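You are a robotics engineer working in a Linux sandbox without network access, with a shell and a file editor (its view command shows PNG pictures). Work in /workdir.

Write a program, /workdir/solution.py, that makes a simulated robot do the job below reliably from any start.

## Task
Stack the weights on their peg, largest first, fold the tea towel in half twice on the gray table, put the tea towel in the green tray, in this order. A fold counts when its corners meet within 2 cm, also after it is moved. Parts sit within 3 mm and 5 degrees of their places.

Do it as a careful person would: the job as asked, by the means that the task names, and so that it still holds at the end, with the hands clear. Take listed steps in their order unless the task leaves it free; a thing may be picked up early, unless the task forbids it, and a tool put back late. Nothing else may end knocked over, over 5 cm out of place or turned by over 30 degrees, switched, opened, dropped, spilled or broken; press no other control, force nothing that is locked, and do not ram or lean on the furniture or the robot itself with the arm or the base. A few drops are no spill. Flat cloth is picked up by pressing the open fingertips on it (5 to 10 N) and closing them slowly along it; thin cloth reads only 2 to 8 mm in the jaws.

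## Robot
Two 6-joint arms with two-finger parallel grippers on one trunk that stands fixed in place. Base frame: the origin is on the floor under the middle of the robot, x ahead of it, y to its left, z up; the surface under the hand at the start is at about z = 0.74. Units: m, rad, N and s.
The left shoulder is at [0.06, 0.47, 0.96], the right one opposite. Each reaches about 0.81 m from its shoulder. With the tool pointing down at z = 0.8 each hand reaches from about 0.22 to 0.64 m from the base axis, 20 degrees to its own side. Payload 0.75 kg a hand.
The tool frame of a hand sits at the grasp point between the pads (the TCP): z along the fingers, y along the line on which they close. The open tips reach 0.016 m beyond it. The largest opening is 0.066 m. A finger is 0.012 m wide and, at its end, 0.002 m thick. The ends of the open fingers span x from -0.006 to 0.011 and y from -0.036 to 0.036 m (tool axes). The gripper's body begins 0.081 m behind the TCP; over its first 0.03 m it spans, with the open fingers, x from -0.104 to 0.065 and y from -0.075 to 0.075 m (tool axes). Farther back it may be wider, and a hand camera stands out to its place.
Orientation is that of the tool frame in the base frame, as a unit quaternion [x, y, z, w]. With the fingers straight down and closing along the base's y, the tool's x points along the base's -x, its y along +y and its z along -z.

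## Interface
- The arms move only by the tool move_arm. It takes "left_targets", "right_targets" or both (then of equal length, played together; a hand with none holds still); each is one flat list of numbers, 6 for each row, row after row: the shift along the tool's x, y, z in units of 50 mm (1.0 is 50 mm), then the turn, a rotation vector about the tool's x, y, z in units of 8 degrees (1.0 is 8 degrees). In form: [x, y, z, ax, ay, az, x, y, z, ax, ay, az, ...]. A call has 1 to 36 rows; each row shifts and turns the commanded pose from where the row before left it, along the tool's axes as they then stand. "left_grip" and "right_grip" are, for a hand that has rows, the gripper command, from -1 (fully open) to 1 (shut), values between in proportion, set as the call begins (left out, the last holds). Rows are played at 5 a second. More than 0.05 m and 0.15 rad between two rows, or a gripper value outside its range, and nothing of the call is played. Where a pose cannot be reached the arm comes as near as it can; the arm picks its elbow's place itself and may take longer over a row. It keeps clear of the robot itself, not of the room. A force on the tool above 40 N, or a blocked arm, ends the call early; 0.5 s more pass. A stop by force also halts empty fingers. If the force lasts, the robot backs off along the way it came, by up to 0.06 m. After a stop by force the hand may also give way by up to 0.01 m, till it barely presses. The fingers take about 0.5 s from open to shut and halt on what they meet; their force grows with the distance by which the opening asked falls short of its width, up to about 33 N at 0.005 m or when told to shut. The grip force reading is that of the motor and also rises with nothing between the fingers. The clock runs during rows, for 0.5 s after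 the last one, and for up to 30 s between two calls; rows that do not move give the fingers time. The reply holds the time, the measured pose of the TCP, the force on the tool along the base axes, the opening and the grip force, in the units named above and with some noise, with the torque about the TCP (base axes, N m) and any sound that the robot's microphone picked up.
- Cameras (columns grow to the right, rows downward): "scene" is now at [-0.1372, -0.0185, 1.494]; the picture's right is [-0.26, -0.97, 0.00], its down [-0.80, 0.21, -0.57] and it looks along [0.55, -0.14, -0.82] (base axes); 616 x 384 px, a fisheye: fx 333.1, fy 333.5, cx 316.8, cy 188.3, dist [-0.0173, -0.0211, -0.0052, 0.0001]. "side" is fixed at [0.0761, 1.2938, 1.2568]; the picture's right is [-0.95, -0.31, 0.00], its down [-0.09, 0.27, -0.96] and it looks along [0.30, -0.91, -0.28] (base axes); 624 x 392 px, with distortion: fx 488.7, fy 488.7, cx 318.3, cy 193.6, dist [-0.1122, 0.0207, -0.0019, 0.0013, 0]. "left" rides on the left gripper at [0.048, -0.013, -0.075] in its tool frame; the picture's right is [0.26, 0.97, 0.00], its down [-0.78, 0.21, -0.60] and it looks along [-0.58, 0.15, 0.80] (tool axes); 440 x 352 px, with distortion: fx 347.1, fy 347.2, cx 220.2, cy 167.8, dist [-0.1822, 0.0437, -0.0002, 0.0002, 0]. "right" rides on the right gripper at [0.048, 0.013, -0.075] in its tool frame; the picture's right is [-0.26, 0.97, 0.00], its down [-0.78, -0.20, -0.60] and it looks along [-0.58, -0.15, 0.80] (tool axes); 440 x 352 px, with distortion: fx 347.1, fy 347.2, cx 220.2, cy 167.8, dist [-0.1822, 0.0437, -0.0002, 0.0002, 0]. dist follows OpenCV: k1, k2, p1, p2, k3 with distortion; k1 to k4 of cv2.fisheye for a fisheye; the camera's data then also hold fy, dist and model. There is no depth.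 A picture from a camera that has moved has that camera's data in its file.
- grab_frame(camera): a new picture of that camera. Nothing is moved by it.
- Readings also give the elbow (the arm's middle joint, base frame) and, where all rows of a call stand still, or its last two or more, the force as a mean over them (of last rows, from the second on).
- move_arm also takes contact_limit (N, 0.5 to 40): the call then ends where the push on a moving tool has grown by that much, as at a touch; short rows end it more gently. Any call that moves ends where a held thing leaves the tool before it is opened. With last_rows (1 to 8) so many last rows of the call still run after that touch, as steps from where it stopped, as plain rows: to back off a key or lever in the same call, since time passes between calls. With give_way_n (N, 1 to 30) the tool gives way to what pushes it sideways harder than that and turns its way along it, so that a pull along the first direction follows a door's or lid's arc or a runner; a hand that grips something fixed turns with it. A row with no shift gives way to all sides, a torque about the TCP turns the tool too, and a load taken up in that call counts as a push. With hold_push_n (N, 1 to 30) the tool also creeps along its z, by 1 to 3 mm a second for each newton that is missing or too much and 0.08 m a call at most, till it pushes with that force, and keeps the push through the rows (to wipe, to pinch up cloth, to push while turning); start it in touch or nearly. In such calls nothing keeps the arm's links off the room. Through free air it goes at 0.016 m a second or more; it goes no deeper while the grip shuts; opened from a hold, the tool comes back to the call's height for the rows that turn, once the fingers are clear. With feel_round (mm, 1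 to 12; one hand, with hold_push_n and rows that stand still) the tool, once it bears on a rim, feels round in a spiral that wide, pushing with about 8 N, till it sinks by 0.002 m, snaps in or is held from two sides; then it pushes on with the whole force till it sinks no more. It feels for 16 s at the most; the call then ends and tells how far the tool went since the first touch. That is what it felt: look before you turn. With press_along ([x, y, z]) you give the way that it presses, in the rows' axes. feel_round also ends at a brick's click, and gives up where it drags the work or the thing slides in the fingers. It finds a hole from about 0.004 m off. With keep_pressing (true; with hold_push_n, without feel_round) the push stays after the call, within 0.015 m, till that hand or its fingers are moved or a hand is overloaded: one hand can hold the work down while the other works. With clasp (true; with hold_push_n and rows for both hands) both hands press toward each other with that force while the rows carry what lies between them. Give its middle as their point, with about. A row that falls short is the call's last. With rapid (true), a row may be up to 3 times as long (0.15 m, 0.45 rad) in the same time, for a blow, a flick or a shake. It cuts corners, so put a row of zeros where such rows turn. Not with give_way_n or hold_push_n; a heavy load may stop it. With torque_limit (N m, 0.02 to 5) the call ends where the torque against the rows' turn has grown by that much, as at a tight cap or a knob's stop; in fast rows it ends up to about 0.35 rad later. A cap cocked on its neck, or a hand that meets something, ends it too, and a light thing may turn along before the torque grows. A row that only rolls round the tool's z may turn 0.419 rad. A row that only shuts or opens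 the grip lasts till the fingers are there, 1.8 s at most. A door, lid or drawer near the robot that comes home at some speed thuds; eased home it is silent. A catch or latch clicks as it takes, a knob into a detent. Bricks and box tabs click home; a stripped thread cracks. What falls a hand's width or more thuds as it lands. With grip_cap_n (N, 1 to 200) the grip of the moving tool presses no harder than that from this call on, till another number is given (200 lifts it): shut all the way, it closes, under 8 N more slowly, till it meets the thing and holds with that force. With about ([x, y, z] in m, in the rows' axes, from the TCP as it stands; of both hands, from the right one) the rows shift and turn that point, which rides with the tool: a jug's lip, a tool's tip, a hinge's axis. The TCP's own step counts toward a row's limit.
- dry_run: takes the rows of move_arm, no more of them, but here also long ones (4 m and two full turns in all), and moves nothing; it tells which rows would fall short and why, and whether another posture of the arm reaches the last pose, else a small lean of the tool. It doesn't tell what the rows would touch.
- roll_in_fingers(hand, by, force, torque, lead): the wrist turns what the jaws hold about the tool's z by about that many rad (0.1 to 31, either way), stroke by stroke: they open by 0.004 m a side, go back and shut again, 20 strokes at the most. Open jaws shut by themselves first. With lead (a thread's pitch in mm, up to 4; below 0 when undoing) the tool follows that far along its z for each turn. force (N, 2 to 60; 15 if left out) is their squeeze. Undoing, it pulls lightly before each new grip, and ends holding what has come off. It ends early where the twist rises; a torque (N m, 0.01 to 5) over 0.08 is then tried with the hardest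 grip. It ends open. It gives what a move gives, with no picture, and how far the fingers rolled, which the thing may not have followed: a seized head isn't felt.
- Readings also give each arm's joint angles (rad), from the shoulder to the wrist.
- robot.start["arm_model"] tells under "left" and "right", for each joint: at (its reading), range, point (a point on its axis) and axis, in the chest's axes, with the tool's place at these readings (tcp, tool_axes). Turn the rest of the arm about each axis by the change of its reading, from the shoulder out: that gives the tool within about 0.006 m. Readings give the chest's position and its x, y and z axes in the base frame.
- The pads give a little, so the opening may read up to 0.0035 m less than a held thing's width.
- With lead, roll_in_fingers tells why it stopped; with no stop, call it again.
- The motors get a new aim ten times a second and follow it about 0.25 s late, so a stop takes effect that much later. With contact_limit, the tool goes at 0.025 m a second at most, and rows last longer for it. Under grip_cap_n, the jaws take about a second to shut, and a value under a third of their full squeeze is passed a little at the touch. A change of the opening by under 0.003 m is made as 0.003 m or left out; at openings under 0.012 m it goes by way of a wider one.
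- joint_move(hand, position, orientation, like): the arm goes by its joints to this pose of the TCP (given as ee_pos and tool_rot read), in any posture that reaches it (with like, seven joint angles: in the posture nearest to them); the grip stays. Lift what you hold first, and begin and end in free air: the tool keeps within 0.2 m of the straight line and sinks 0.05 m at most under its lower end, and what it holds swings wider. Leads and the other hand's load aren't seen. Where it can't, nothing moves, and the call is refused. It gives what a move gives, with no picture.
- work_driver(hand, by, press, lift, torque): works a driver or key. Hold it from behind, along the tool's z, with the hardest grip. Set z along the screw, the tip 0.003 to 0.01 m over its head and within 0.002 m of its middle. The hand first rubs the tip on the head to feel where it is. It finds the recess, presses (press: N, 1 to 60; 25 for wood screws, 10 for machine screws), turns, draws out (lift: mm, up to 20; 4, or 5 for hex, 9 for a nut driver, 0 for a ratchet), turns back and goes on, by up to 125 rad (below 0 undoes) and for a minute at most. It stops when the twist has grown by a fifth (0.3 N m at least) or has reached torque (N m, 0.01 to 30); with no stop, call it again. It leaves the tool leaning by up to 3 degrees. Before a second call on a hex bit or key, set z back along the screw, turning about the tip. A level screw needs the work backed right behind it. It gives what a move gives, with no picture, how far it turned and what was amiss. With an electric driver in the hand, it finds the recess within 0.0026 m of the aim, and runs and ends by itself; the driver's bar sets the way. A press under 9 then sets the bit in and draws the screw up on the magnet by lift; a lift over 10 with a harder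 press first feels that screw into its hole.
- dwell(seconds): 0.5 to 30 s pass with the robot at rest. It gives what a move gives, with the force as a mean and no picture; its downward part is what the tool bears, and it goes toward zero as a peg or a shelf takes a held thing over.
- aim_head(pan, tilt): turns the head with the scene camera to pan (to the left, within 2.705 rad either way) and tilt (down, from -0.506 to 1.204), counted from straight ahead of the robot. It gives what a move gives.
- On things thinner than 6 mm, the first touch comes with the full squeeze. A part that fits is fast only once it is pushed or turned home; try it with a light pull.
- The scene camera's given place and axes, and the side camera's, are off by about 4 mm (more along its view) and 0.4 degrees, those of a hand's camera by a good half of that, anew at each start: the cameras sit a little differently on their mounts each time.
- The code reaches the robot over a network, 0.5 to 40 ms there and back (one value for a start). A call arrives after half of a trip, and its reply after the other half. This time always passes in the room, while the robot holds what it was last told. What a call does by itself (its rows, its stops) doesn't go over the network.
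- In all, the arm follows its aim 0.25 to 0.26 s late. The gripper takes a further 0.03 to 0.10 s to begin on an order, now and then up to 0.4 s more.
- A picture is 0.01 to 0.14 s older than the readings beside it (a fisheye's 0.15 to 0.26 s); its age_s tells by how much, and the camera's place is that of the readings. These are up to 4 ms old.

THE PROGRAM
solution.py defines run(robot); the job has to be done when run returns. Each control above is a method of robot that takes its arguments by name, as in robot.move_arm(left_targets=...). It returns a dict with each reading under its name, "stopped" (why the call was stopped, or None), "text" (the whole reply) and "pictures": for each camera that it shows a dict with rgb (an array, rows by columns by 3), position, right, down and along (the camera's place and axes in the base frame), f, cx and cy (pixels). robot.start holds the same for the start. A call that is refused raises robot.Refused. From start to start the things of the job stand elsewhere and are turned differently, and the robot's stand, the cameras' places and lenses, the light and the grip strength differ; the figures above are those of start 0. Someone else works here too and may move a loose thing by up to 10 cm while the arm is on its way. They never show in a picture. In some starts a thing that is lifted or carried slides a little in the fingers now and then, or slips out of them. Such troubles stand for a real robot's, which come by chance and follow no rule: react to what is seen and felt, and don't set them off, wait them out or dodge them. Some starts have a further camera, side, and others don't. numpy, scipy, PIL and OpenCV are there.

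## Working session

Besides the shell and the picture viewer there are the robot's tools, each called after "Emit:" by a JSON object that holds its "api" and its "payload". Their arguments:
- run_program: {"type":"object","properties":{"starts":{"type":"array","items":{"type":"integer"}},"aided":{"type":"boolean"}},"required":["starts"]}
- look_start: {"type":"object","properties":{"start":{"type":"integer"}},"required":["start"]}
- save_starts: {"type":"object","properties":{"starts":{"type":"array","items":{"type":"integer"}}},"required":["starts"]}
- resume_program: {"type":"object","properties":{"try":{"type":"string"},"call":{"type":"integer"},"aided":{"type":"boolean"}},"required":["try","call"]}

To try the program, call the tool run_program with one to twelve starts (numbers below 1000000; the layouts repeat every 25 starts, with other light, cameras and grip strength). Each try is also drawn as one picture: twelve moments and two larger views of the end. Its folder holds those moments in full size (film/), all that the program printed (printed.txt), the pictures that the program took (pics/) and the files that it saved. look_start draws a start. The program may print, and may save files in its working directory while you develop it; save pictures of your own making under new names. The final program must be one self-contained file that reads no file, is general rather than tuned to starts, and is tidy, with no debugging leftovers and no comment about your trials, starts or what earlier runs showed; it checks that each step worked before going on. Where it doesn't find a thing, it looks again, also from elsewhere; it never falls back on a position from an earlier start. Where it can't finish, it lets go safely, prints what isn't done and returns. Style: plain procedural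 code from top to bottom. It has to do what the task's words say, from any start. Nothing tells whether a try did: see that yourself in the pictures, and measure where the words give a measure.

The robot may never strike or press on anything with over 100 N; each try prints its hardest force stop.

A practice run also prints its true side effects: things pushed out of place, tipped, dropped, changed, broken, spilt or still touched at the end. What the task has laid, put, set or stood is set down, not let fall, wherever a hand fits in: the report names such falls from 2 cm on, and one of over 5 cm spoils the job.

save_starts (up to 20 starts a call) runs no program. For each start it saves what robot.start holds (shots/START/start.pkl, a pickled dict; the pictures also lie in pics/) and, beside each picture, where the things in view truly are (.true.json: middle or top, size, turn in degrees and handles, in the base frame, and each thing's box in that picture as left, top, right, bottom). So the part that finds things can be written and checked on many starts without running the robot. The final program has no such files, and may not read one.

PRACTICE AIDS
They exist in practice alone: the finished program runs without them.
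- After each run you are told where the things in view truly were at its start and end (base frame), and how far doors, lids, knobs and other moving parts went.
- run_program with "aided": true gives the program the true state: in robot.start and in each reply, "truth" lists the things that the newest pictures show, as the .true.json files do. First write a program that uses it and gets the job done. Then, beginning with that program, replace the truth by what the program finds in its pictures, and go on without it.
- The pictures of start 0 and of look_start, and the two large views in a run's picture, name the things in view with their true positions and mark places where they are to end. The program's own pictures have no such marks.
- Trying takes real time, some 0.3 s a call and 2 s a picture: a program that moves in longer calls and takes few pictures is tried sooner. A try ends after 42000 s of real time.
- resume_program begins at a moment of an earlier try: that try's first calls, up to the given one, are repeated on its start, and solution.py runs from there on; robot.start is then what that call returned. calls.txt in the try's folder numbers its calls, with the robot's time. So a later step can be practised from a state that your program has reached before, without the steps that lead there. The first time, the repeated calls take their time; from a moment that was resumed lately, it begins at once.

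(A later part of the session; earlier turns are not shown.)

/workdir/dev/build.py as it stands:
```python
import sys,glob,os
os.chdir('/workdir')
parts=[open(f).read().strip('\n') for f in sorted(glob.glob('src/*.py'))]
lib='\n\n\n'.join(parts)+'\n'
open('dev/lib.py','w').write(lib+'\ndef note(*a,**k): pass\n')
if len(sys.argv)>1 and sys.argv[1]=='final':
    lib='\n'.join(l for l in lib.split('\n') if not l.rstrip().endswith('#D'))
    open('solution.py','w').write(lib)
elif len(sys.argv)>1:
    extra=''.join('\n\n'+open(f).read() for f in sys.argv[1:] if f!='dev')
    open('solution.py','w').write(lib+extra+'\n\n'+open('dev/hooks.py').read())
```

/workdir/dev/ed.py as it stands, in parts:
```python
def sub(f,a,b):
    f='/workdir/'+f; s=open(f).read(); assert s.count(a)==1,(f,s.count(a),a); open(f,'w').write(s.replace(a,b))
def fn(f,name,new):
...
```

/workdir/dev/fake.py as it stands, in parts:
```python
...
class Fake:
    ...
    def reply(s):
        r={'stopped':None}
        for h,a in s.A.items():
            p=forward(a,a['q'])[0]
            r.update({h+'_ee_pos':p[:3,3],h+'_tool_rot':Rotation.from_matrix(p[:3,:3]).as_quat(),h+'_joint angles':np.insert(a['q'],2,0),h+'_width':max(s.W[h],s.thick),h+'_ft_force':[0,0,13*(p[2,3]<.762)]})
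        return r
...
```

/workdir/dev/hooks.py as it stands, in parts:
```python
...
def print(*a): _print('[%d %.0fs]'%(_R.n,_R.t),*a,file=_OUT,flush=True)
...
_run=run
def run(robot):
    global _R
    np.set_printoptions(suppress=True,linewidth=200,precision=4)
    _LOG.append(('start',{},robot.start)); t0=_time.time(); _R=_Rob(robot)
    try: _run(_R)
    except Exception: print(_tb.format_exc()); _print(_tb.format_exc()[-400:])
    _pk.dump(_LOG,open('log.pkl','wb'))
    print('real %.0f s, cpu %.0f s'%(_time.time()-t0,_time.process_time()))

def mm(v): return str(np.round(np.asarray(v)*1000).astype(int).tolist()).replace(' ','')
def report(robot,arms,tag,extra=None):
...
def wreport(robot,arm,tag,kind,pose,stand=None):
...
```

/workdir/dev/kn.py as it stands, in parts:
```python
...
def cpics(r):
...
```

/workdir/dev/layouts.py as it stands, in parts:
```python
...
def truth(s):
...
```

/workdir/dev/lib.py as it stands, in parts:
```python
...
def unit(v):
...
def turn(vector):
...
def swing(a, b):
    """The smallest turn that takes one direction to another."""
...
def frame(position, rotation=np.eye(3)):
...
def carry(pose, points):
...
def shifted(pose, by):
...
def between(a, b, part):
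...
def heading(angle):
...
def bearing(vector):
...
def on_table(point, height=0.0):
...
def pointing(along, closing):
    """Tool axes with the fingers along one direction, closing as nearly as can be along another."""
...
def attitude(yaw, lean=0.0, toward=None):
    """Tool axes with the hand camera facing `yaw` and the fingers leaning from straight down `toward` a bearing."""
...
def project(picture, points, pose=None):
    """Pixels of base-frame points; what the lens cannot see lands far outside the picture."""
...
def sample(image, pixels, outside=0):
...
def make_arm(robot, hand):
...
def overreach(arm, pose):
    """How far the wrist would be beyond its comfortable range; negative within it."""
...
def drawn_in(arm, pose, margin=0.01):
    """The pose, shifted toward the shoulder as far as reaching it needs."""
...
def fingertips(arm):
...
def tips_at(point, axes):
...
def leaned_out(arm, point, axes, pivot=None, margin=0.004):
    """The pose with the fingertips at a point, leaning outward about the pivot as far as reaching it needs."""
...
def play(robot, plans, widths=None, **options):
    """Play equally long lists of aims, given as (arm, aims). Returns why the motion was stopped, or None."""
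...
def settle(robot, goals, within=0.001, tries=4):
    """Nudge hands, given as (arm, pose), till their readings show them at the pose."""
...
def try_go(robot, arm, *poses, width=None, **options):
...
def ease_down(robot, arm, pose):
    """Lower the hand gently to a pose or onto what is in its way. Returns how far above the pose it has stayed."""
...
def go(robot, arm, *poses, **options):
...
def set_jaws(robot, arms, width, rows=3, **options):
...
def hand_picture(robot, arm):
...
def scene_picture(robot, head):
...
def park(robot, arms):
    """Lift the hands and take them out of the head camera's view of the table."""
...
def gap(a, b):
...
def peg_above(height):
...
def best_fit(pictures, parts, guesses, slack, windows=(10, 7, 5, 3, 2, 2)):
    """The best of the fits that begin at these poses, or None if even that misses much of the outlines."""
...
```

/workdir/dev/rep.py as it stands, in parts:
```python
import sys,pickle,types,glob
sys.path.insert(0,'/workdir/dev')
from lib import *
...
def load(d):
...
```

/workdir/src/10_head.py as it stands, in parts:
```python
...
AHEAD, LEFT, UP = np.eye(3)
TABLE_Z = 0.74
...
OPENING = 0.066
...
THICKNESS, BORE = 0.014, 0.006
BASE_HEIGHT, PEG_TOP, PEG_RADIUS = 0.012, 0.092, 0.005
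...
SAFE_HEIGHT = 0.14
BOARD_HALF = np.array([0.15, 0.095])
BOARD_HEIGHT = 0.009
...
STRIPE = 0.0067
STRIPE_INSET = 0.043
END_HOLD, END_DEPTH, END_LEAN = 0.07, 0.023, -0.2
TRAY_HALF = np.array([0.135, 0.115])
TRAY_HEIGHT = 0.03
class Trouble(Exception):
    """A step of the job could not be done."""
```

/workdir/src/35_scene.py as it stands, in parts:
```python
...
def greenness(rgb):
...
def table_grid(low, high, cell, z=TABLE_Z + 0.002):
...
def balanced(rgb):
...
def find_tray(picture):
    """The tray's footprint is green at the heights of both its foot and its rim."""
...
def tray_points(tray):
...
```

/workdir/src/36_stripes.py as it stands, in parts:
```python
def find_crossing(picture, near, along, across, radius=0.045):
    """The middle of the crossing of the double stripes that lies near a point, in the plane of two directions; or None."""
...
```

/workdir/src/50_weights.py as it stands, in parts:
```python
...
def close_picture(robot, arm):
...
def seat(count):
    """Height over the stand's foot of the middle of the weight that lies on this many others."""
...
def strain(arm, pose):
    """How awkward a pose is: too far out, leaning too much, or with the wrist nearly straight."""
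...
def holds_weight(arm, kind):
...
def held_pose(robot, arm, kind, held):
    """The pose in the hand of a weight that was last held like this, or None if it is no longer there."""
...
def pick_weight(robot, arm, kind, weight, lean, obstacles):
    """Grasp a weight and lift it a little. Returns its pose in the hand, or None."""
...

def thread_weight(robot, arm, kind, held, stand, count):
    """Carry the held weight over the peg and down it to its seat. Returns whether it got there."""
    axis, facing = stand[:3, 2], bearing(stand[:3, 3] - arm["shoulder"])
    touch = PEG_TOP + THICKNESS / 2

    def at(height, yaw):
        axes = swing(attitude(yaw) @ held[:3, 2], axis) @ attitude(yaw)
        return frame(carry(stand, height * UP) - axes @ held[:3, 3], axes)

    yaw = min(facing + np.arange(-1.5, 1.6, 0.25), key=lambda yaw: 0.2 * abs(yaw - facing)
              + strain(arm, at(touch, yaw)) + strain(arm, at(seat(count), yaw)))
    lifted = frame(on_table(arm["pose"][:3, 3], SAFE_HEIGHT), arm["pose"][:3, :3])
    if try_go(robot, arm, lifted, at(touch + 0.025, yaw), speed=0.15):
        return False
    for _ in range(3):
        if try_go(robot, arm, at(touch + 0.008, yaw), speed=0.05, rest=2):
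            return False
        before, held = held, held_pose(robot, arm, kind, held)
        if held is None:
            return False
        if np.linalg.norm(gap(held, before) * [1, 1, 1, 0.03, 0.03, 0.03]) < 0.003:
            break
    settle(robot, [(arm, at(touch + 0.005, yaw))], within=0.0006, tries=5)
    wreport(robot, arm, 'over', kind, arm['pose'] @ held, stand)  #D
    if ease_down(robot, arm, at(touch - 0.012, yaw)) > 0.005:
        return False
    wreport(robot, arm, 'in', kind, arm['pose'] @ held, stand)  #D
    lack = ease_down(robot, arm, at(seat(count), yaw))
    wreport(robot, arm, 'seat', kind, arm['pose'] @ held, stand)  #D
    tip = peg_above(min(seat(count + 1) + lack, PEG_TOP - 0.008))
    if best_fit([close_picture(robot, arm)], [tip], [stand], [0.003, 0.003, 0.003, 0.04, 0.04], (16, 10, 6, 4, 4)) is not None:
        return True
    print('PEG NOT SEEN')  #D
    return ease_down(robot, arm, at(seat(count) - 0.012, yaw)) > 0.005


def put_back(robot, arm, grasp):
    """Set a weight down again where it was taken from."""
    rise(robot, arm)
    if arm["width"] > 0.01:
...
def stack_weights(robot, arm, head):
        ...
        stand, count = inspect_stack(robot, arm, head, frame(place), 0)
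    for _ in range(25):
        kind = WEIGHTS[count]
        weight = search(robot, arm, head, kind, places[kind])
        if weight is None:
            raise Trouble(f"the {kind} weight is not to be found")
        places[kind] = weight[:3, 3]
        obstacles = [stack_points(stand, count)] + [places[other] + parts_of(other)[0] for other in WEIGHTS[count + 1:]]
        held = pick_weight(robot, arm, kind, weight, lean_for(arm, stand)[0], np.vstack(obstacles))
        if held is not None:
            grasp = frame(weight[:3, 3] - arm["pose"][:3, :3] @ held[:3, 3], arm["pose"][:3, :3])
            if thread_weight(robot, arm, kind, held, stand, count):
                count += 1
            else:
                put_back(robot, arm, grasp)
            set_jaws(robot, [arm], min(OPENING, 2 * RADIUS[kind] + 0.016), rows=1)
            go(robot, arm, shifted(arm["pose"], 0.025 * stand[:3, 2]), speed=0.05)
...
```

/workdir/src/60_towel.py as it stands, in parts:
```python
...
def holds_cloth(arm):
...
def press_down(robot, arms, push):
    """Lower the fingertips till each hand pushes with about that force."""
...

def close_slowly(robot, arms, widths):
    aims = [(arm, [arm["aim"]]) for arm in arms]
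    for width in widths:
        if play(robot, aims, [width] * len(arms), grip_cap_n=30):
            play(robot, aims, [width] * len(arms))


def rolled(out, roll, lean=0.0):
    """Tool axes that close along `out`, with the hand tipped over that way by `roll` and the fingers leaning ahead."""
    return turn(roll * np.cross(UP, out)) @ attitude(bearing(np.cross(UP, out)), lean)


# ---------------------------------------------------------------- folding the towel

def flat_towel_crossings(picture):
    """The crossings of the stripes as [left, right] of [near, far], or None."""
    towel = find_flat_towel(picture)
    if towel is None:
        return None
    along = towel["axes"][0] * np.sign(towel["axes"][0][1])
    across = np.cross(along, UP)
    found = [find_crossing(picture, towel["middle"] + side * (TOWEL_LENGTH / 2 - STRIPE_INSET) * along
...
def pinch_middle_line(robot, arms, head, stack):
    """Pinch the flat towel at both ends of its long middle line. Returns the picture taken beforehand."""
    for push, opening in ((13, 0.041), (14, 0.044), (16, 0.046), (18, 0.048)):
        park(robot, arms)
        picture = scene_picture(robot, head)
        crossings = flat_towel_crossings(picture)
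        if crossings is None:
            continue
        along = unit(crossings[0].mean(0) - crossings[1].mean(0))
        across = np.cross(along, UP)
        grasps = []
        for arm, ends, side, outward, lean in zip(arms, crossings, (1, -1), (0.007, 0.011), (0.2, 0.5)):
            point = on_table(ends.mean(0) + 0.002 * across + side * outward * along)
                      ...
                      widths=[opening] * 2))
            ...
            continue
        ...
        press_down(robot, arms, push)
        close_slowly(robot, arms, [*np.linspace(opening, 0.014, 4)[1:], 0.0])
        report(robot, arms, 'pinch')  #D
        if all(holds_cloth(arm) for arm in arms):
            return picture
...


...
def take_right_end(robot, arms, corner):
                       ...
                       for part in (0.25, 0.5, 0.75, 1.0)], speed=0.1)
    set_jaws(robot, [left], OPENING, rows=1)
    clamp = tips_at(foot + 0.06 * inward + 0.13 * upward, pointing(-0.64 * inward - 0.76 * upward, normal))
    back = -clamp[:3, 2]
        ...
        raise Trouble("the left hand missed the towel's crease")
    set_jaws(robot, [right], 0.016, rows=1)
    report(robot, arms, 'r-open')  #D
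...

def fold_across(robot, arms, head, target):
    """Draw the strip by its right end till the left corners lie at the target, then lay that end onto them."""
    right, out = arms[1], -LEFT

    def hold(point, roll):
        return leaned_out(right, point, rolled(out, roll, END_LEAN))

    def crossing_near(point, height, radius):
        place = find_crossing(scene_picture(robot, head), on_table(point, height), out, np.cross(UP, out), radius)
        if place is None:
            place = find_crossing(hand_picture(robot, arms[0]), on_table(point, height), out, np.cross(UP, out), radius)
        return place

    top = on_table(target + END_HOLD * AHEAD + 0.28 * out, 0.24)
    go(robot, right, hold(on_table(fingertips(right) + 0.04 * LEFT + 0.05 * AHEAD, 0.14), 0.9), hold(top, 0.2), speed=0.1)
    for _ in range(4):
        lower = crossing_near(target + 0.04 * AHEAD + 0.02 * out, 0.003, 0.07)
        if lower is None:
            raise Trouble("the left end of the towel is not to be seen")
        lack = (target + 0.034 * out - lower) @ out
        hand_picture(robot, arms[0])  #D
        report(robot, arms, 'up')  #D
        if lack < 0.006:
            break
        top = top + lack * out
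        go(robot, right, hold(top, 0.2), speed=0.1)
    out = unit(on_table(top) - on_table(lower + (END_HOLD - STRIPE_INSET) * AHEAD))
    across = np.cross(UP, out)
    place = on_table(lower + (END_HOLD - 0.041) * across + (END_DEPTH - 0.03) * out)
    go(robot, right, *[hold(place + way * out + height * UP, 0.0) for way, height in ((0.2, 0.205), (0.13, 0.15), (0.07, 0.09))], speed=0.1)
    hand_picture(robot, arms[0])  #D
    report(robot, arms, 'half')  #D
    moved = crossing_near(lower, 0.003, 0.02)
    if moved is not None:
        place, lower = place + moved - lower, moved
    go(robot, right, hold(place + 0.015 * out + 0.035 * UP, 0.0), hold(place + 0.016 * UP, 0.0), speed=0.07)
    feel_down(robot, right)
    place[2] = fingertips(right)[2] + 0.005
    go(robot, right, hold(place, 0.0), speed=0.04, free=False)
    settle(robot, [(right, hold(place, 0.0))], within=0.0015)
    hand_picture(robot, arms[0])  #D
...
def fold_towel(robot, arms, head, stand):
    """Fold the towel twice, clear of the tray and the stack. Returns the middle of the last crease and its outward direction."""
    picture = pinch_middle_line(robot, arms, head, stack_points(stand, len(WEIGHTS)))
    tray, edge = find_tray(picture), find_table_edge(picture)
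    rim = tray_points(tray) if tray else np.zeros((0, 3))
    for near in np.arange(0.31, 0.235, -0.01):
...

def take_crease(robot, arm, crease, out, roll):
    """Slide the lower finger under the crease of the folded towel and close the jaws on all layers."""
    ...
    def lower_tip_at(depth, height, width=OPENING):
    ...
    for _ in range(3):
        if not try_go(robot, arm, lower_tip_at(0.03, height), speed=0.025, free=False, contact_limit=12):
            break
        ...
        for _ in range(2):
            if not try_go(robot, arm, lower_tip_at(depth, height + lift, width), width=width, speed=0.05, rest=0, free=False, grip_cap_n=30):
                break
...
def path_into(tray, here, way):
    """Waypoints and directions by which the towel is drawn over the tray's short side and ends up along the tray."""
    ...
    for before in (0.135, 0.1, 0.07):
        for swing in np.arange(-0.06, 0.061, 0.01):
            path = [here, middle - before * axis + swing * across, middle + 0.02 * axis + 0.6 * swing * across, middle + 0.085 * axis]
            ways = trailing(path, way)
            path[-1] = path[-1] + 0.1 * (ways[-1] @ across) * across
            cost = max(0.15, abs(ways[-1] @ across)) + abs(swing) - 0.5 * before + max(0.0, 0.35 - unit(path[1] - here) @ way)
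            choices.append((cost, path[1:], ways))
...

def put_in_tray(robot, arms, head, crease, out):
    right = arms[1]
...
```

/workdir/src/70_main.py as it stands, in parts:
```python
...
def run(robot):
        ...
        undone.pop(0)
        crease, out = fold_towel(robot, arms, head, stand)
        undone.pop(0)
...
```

```bash
cd /workdir/dev; cat > /tmp/e3.py <<'EOF'
import sys; sys.path.insert(0,'/workdir/dev')
from ed import *
W='src/50_weights.py'; T='src/60_towel.py'; S='src/35_scene.py'
fn(S,'tray_points','''
def box_points(box, half, height):
    """Points all over the top of the tray or the board."""
    steps = table_grid(-half, half + 0.001, 0.005).reshape(-1, 3)
    return on_table(box["middle"], height) + steps[:, :2] @ [box["axis"], np.cross(UP, box["axis"])]
''')
fn(W,'thread_weight','''
def thread_weight(robot, arm, kind, held, stand, count):
    """Carry the held weight over the peg and down it to its seat. Returns whether it got there."""
    axis, facing = stand[:3, 2], bearing(stand[:3, 3] - arm["shoulder"])
    touch = PEG_TOP + THICKNESS / 2

    def square(axes):
        return swing(axes @ held[:3, 2], axis) @ axes

    def at(height, axes):
        return frame(carry(stand, height * UP) - axes @ held[:3, 3], axes)

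    axes = min((square(attitude(facing + yaw)) for yaw in np.arange(-1.5, 1.6, 0.25)), key=lambda axes:
               0.3 * axes[:, 0] @ heading(facing) + strain(arm, at(touch, axes)) + strain(arm, at(seat(count), axes)))
    lifted = frame(on_table(arm["pose"][:3, 3], SAFE_HEIGHT), arm["pose"][:3, :3])
    if try_go(robot, arm, lifted, at(touch + 0.025, axes), speed=0.15):
        return False
    for _ in range(5):
        if try_go(robot, arm, at(touch + 0.008, square(axes)), speed=0.05, rest=2):
            return False
        before, held = held, held_pose(robot, arm, kind, held)
        if held is None:
            return False
        if np.linalg.norm(gap(held, before) * [1, 1, 1, 0.03, 0.03, 0.03]) < 0.003:
            settle(robot, [(arm, at(touch + 0.004, square(axes)))], within=0.0006, tries=5)
            wreport(robot, arm, 'over', kind, arm['pose'] @ held, stand)  #D
            if ease_down(robot, arm, at(touch - 0.016, arm["pose"][:3, :3])) < 0.008:
                break
    else:
        return False
    wreport(robot, arm, 'in', kind, arm['pose'] @ held, stand)  #D
    lack = ease_down(robot, arm, at(seat(count), square(axes)))
    wreport(robot, arm, 'seat', kind, arm['pose'] @ held, stand)  #D
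    tip = peg_above(min(seat(count + 1) + lack, PEG_TOP - 0.008))
    if best_fit([close_picture(robot, arm)], [tip], [stand], [0.003, 0.003, 0.003, 0.04, 0.04], (16, 10, 6, 4, 4)) is not None:
        return True
    print('PEG NOT SEEN')  #D
    return ease_down(robot, arm, at(seat(count) - 0.02, square(axes))) > 0.008 or not holds_weight(arm, kind)
''')
sub(W,'''        held = pick_weight(robot''','''        if board and weight[2, 3] < TABLE_Z + 0.011:
            obstacles.append(box_points(board, BOARD_HALF, BOARD_HEIGHT + 0.01))
        held = pick_weight(robot''')
sub(T,'rim = tray_points(tray) if','rim = box_points(tray, TRAY_HALF, TRAY_HEIGHT) if')
fn(T,'close_slowly','''
def close_slowly(robot, arms, widths):
    """Close the jaws step by step. Returns whether nothing slipped on the way."""
    aims, smooth = [(arm, [arm["aim"]]) for arm in arms], True
    for width in widths:
        if play(robot, aims, [width] * len(arms), grip_cap_n=30):
            play(robot, aims, [width] * len(arms))
            smooth = False
    return smooth


def drag_cloth(robot, arm, point, shift, yaw):
    """Press the open fingertips on the cloth and slide it over the table."""
    pose = leaned_out(arm, on_table(point), attitude(yaw), np.cross(UP, heading(yaw)), 0.02)
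    go(robot, arm, shifted(pose, 0.17 * UP), shifted(pose, 0.04 * UP), width=0.05)
    go(robot, arm, shifted(pose, 0.008 * UP), speed=0.06)
    press_down(robot, [arm], 9)
    play(robot, [(arm, [shifted(arm["aim"], part * shift) for part in np.linspace(0.1, 1, 10)])])
    go(robot, arm, shifted(arm["pose"], 0.04 * UP), speed=0.06)
    park(robot, [arm])
''')
sub(T,'for push, opening in ((13, 0.041), (14, 0.044), (16, 0.046), (18, 0.048)):','for push, opening in ((13, 0.041), (14, 0.043), (15, 0.044), (16, 0.045), (17, 0.046), (18, 0.047)):')
sub(T,'''        grasps = []
''','''        rucks = CROSSING_SPAN - (crossings[:, 1] - crossings[:, 0]) @ across
        print('rucks', mm(rucks))  #D
        if rucks.max() > 0.009:
            k = rucks.argmax()
            drag_cloth(robot, arms[k], crossings[k, 0], -(rucks[k] + 0.012) * across, bearing(across))
            continue
        grasps = []
''')
sub(T,'''        close_slowly(robot, arms, [*np.linspace(opening, 0.014, 4)[1:], 0.0])
''','''        smooth = close_slowly(robot, arms, [*np.linspace(opening, 0.014, 4)[1:], 0.0])
''')
sub(T,'if all(holds_cloth(arm) for arm in arms):','if smooth and all(holds_cloth(arm) for arm in arms):')
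sub('src/10_head.py','STRIPE_INSET = 0.043\n','STRIPE_INSET, CROSSING_SPAN = 0.043, 0.2365\n')
s=open('/workdir/'+T).read(); a=s.index('    set_jaws(robot, [right], 0.016, rows=1)'); b=s.index('    set_jaws(robot, [left], OPENING, rows=1)\n    go(robot, left, shifted(left["pose"], 0.05 * back')
open('/workdir/'+T,'w').write(s[:a]+'''    level = frame(foot, pointing(np.cos(END_LEAN) * inward + np.sin(END_LEAN) * upward, -normal))

    def astride(depth, height, part=1.0):
        return tips_at(foot + depth * inward + height * upward + 0.004 * normal, between(standing, level, part)[:3, :3])

    for least in (0.0019, 0.0019, 0.0017, 0.0008):
        set_jaws(robot, [right], 0.055, rows=1)
        report(robot, arms, 'r-open')  #D
        go(robot, right, astride(0.032, 0.102), speed=0.07)
        set_jaws(robot, [right], 0.018, rows=1)
        report(robot, arms, 'r-mid')  #D
        go(robot, right, astride(END_DEPTH, END_HOLD), speed=0.05)
        report(robot, arms, 'r-in')  #D
        close_slowly(robot, [right], [0.0, 0.0])
        report(robot, arms, 'r-shut')  #D
        if holds_cloth(right) and right["width"] > least:
            break
        set_jaws(robot, [right], OPENING, rows=1)
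        go(robot, right, astride(-0.03, END_HOLD), astride(-0.03, 0.16, 0.5), astride(0.032, 0.16, 0.5), speed=0.1)
    else:
        raise Trouble("the right hand missed the towel's end")
'''+s[b:])
fn(T,'fold_across','''
def fold_across(robot, arms, head, target):
    """Draw the strip by its right end till the left corners lie at the target, then lay that end onto them."""
    (left, right), out = arms, -LEFT

    def hold(point, roll=0.0):
        return leaned_out(right, point, rolled(out, roll, END_LEAN))

    def crossing_near(point, height, radius):
        place = find_crossing(scene_picture(robot, head), on_table(point, height), out, np.cross(UP, out), radius)
        if place is None:
            place = find_crossing(hand_picture(robot, left), on_table(point, height), out, np.cross(UP, out), radius)
        return place

    def lay(*steps, speed=0.1):
        go(robot, right, *[hold(on_table(lower + offset + way * out, height)) for way, height in steps], speed=speed)

    top = on_table(target + END_HOLD * AHEAD + 0.28 * out, 0.24)
    go(robot, right, hold(on_table(fingertips(right) + 0.04 * LEFT + 0.05 * AHEAD, 0.14), 0.9), hold(top, 0.2), speed=0.1)
    for _ in range(4):
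        lower = crossing_near(target + 0.04 * AHEAD + 0.02 * out, 0.003, 0.07)
        if lower is None or not holds_cloth(right):
            raise Trouble("lost the towel while drawing it into place")
        lack = (target + 0.034 * out - lower) @ out
        report(robot, arms, 'up')  #D
        if lack < 0.006:
            break
        top = top + lack * out
        go(robot, right, hold(top, 0.2), speed=0.1)
    print('old out', mm(unit(on_table(top) - on_table(lower + (END_HOLD - STRIPE_INSET) * AHEAD))))  #D
    out = stripe_way(scene_picture(robot, head), lower, out)
    across = np.cross(UP, out)
    offset = 0.031 * across - 0.007 * out
    lay((0.2, 0.205), (0.14, 0.15))
    usual = fingertips(right) - 0.025 * across - 0.023 * UP
    held = find_crossing(hand_picture(robot, left), usual, UP, across, 0.02)
    print('out', mm(out), 'held', held is not None and mm(held - usual))  #D
    if held is not None:
        offset += ((usual - held) @ across) * across - (usual - held)[2] * out
    lay((0.19, 0.195), (0.13, 0.15), (0.07, 0.09))
    hand_picture(robot, arms[0])  #D
    report(robot, arms, 'half')  #D
    moved = crossing_near(lower, 0.003, 0.02)
    lower = lower if moved is None else moved
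    lay((0.017, 0.035), (0.0, 0.012), speed=0.06)
    settle(robot, [(right, hold(on_table(lower + offset, 0.012)))], within=0.002, tries=2)
    hand_picture(robot, arms[0])  #D
    report(robot, arms, 'down', [fingertips(right) - lower - offset])  #D
    set_jaws(robot, [right], OPENING, rows=1)
    lay((0.0, 0.07), (0.1, 0.15))
    report(robot, arms, 'fold2')  #D
    upper = crossing_near(lower, 0.007, 0.035)
    if upper is None or np.linalg.norm((upper - lower)[:2]) > 0.02:
        raise Trouble("the towel's corners do not meet")
    return upper, out
''')
sub(T,'Returns the middle of the last crease and its outward direction.','Returns where its stripes cross and the way to its last crease.')
open('/workdir/src/36_stripes.py','a').write('''

def stripe_way(picture, crossing, way):
    """The level direction, near a given one, in which a double stripe runs from a crossing."""
    ways = np.array([turn(angle * UP) @ way for angle in np.arange(-0.4, 0.4, 0.005)])
    lines, aside = crossing + ways[:, None] * np.arange(0.03, 0.12, 0.002)[:, None], STRIPE * np.cross(UP, way)
    green = greenness(balanced(picture["rgb"]))
    return ways[sum(sample(green, project(picture, lines + side * aside)) for side in (1, -1)).sum(1).argmax()]
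''')
sub(T,'def take_crease(robot, arm, crease, out, roll):','def take_crease(robot, arm, crease, out, roll):')
sub(T,'lower_tip_at(0.03, height), speed','lower_tip_at(0.03 + 0.02 * (VAR == 4), height), speed')
sub(T,'lower_tip_at(depth, height + lift, width)','lower_tip_at(depth + 0.02 * (VAR == 4), height + lift, width)')
sub(T,'for swing in np.arange(-0.06, 0.061, 0.01):','for swerve in np.arange(-0.06, 0.061, 0.01):')
sub(T,'axis + swing * across, middle + 0.02 * axis + 0.6 * swing * across','axis + swerve * across, middle + 0.02 * axis + 0.6 * swerve * across')
sub(T,'abs(swing)','abs(swerve)')
fn(T,'put_in_tray','''
def grasp_folded(robot, arms, head, crossing, out):
    """Take the folded towel by its last crease, having drawn it away from the tray if the hand has no room. Returns the tray."""
    for attempt in range(6):
        park(robot, arms)
        picture = scene_picture(robot, head)
        tray, found = find_tray(picture), find_crossing(picture, crossing, out, np.cross(UP, out), 0.12)
        if tray is None or found is None:
            continue
        crossing, out = found, stripe_way(picture, found, out)
        across = np.cross(UP, out)
        crease = on_table(crossing + 0.036 * across + 0.178 * out)
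        rim = box_points(tray, TRAY_HALF, TRAY_HEIGHT) - crease
        room = (rim @ out)[np.abs(rim @ across) < 0.045].min(initial=1.0)
        print('room', room, mm(out))  #D
        if room < 0.12 and attempt < 3:
            drag_cloth(robot, arms[0], crossing + 0.025 * across, (room - 0.165) * out, bearing(out))
            report(robot, arms, 'nudged')  #D
        elif take_crease(robot, arms[1], crease, out, np.interp(room, [0.075, 0.15], [0.65, 1.0])):
            return tray
    raise Trouble("could not grasp the folded towel")


def put_in_tray(robot, arms, head, crossing, out):
    right, tray = arms[1], grasp_folded(robot, arms, head, crossing, out)

    def hold(point, height, way, roll):
        while roll > 0.1 and overreach(right, tips_at(on_table(point, height), rolled(way, roll))) > -0.01:
            roll -= 0.05
        return leaned_out(right, on_table(point, height), rolled(way, roll))

    here, out = on_table(fingertips(right)), -heading(bearing(right["pose"][:3, 2]))
    (gate, inside, end), ways = path_into(tray, here, out)
    way, speed = ways[2], 0.25 if VAR == 3 else 0.08
    go(robot, right, hold(here + 0.03 * unit(gate - here), 0.06, out, 0.7), hold(gate, 0.1 if VAR == 2 else 0.065, ways[0], 0.7), speed=speed)
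    report(robot, [right], 't-gate', [gate, inside, end, *ways])  #D
    go(robot, right, hold(inside, 0.135 if VAR == 2 else 0.07, ways[1], 0.7), speed=speed)
    report(robot, [right], 't-over')  #D
    go(robot, right, hold(end - 0.003 * way, 0.06, way, 0.6), speed=speed)
    report(robot, [right], 't-end')  #D
    if VAR == 1:
        go(robot, right, hold(end - 0.11 * way, 0.15, way, 0.2), speed=0.08)
        report(robot, [right], 't-high')  #D
        go(robot, right, hold(end - 0.02 * way, 0.06, way, 0.4), speed=0.08)
    go(robot, right, hold(end, 0.03, way, 0.3), hold(end, 0.017, way, 0.2), speed=0.08)
    report(robot, [right], 't-down')  #D
    set_jaws(robot, [right], 0.03, rows=1)
    go(robot, right, hold(end + 0.005 * way, 0.035, way, 0.2), hold(end + 0.01 * way, 0.1, way, 0.2), speed=0.08)
    go(robot, right, drawn_in(right, frame(on_table(tray['middle'] + .05 * LEFT, 0.22), attitude(bearing(tray['middle'] - right['shoulder']), -0.3))), width=OPENING)  #D
    hand_picture(robot, right)  #D
    park(robot, arms)
    report(robot, [right], 'tray')  #D
''')
sub('src/70_main.py','crease, out = fold','crossing, out = fold'); sub('src/70_main.py','head, crease, out)','head, crossing, out)')
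from layouts import truth
lay={s:truth(s)['blue pattern weight']['centre'][:2] for s in range(25)}
sub('dev/hooks.py','''    global _R
''','''    global _R,VAR
    _t={t['name']:t for t in robot.start.get('truth',[])}.get('blue pattern weight'); _L=%r
    VAR=_VARS.get(min(_L,key=lambda s:np.abs(np.array(_L[s])-_t['centre'][:2]).sum()) if _t else -1,1+int(robot.start['left_ee_pos'][0]*1e4)%%4)
'''%lay)
sub('dev/hooks.py','_LOG=[]\n','_LOG=[]\n_VARS={1:1,15:2,18:3,19:4,20:1,21:2,2:3,7:4,8:1,9:2,13:3,24:4}\n')
sub('dev/hooks.py',"    try: _run(_R)\n","    print('VAR',VAR)\n    try: _run(_R)\n")
EOF
python3 /tmp/e3.py; python3 build.py dev; cat > /tmp/t.py <<'EOF'
import sys,re; sys.path.insert(0,'/workdir/dev')
from fake import *
lib.report=lambda *a:0; lib.VAR=1
for s in (1,3,4,11,12,14,16,17,23):
    r=f'029_start{s}'; arms,P,G=cpics(r); cr=flat_towel_crossings(G['flat']['scene']); 
    C=G['fold2']['C']; x=find_crossing(G['fold2']['scene'],on_table(C[2]+[.04,-.04,0],.007),-LEFT,AHEAD); 
    print(s,mm(CROSSING_SPAN-(cr[:,1]-cr[:,0])[:,0]),round(np.degrees(bearing(stripe_way(G['fold2']['scene'],x,-LEFT)))+90,1),end=' | ')
    if s in(1,11,14):
        L=load(r); rob=Fake(L[0][2]); A=[make_arm(rob,h) for h in('left','right')]; rob.scene=G['fold2']['scene']; rob.thick=.0023
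        lib.VAR={1:1,11:2,14:4}[s]; put_in_tray(rob,A,np.eye(4),x,-LEFT)
        rob.scene=G['flat']['scene']; stand=[x for n,k,x in L if k=='stand'][0]['stand']; fa=lib.fold_across
        def f(*a): rob.scene=G['up']['scene']; return fa(*a)
        lib.fold_across=f; fold_towel(rob,A,np.eye(4),stand); lib.fold_across=fa
EOF
python3 /tmp/t.py
```

```text
1 [1,2] -1.1 | Traceback (most recent call last):
  File "/tmp/t.py", line 10, in <module>
    lib.VAR={1:1,11:2,14:4}[s]; put_in_tray(rob,A,np.eye(4),x,-LEFT)
                                ~~~~~~~~~~~^^^^^^^^^^^^^^^^^^^^^^^^^
  File "/workdir/dev/lib.py", line 1534, in put_in_tray
    right, tray = arms[1], grasp_folded(robot, arms, head, crossing, out)
                           ~~~~~~~~~~~~^^^^^^^^^^^^^^^^^^^^^^^^^^^^^^^^^^
  File "/workdir/dev/lib.py", line 1514, in grasp_folded
    park(robot, arms)
    ~~~~^^^^^^^^^^^^^
  File "/workdir/dev/lib.py", line 401, in park
    travel(robot, routes, widths=[OPENING] * len(arms))
    ~~~~~~^^^^^^^^^^^^^^^^^^^^^^^^^^^^^^^^^^^^^^^^^^^^^
  File "/workdir/dev/lib.py", line 322, in travel
    stopped = play(robot, plans, widths, **options)
  File "/workdir/dev/lib.py", line 273, in play
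    take_reading(arm, reply)
    ~~~~~~~~~~~~^^^^^^^^^^^^
  File "/workdir/dev/lib.py", line 216, in take_reading
    arm["width"], arm["squeeze"] = reply[hand + "_width"], reply[hand + "_grasp_force"]
                                                           ~~~~~^^^^^^^^^^^^^^^^^^^^^^^
KeyError: 'left_grasp_force'
```

```bash
cd /workdir/dev; sed -i "s/h+'_ft_force'/h+'_grasp_force':0,h+'_ft_force'/" fake.py; python3 /tmp/t.py 2>&1 | tail -20
```

```text
1 [1,2] -1.1 | 3 [0,-2] -1.4 | 4 [1,0] 0.3 | 11 [1,1] -1.4 | 12 [-3,-2] 7.2 | 14 [5,5] -0.9 | 16 [4,-1] 0.0 | 17 [1,1] 0.3 | 23 [0,0] -0.6 | 
```

```bash
cd /workdir/dev; sed -i 's/rucks.max() > 0.009/rucks.max() > 0.011/' ../src/60_towel.py; python3 build.py dev; python3 -c "import ast;ast.parse(open('/workdir/solution.py').read())"
```

```text
(no output)
```

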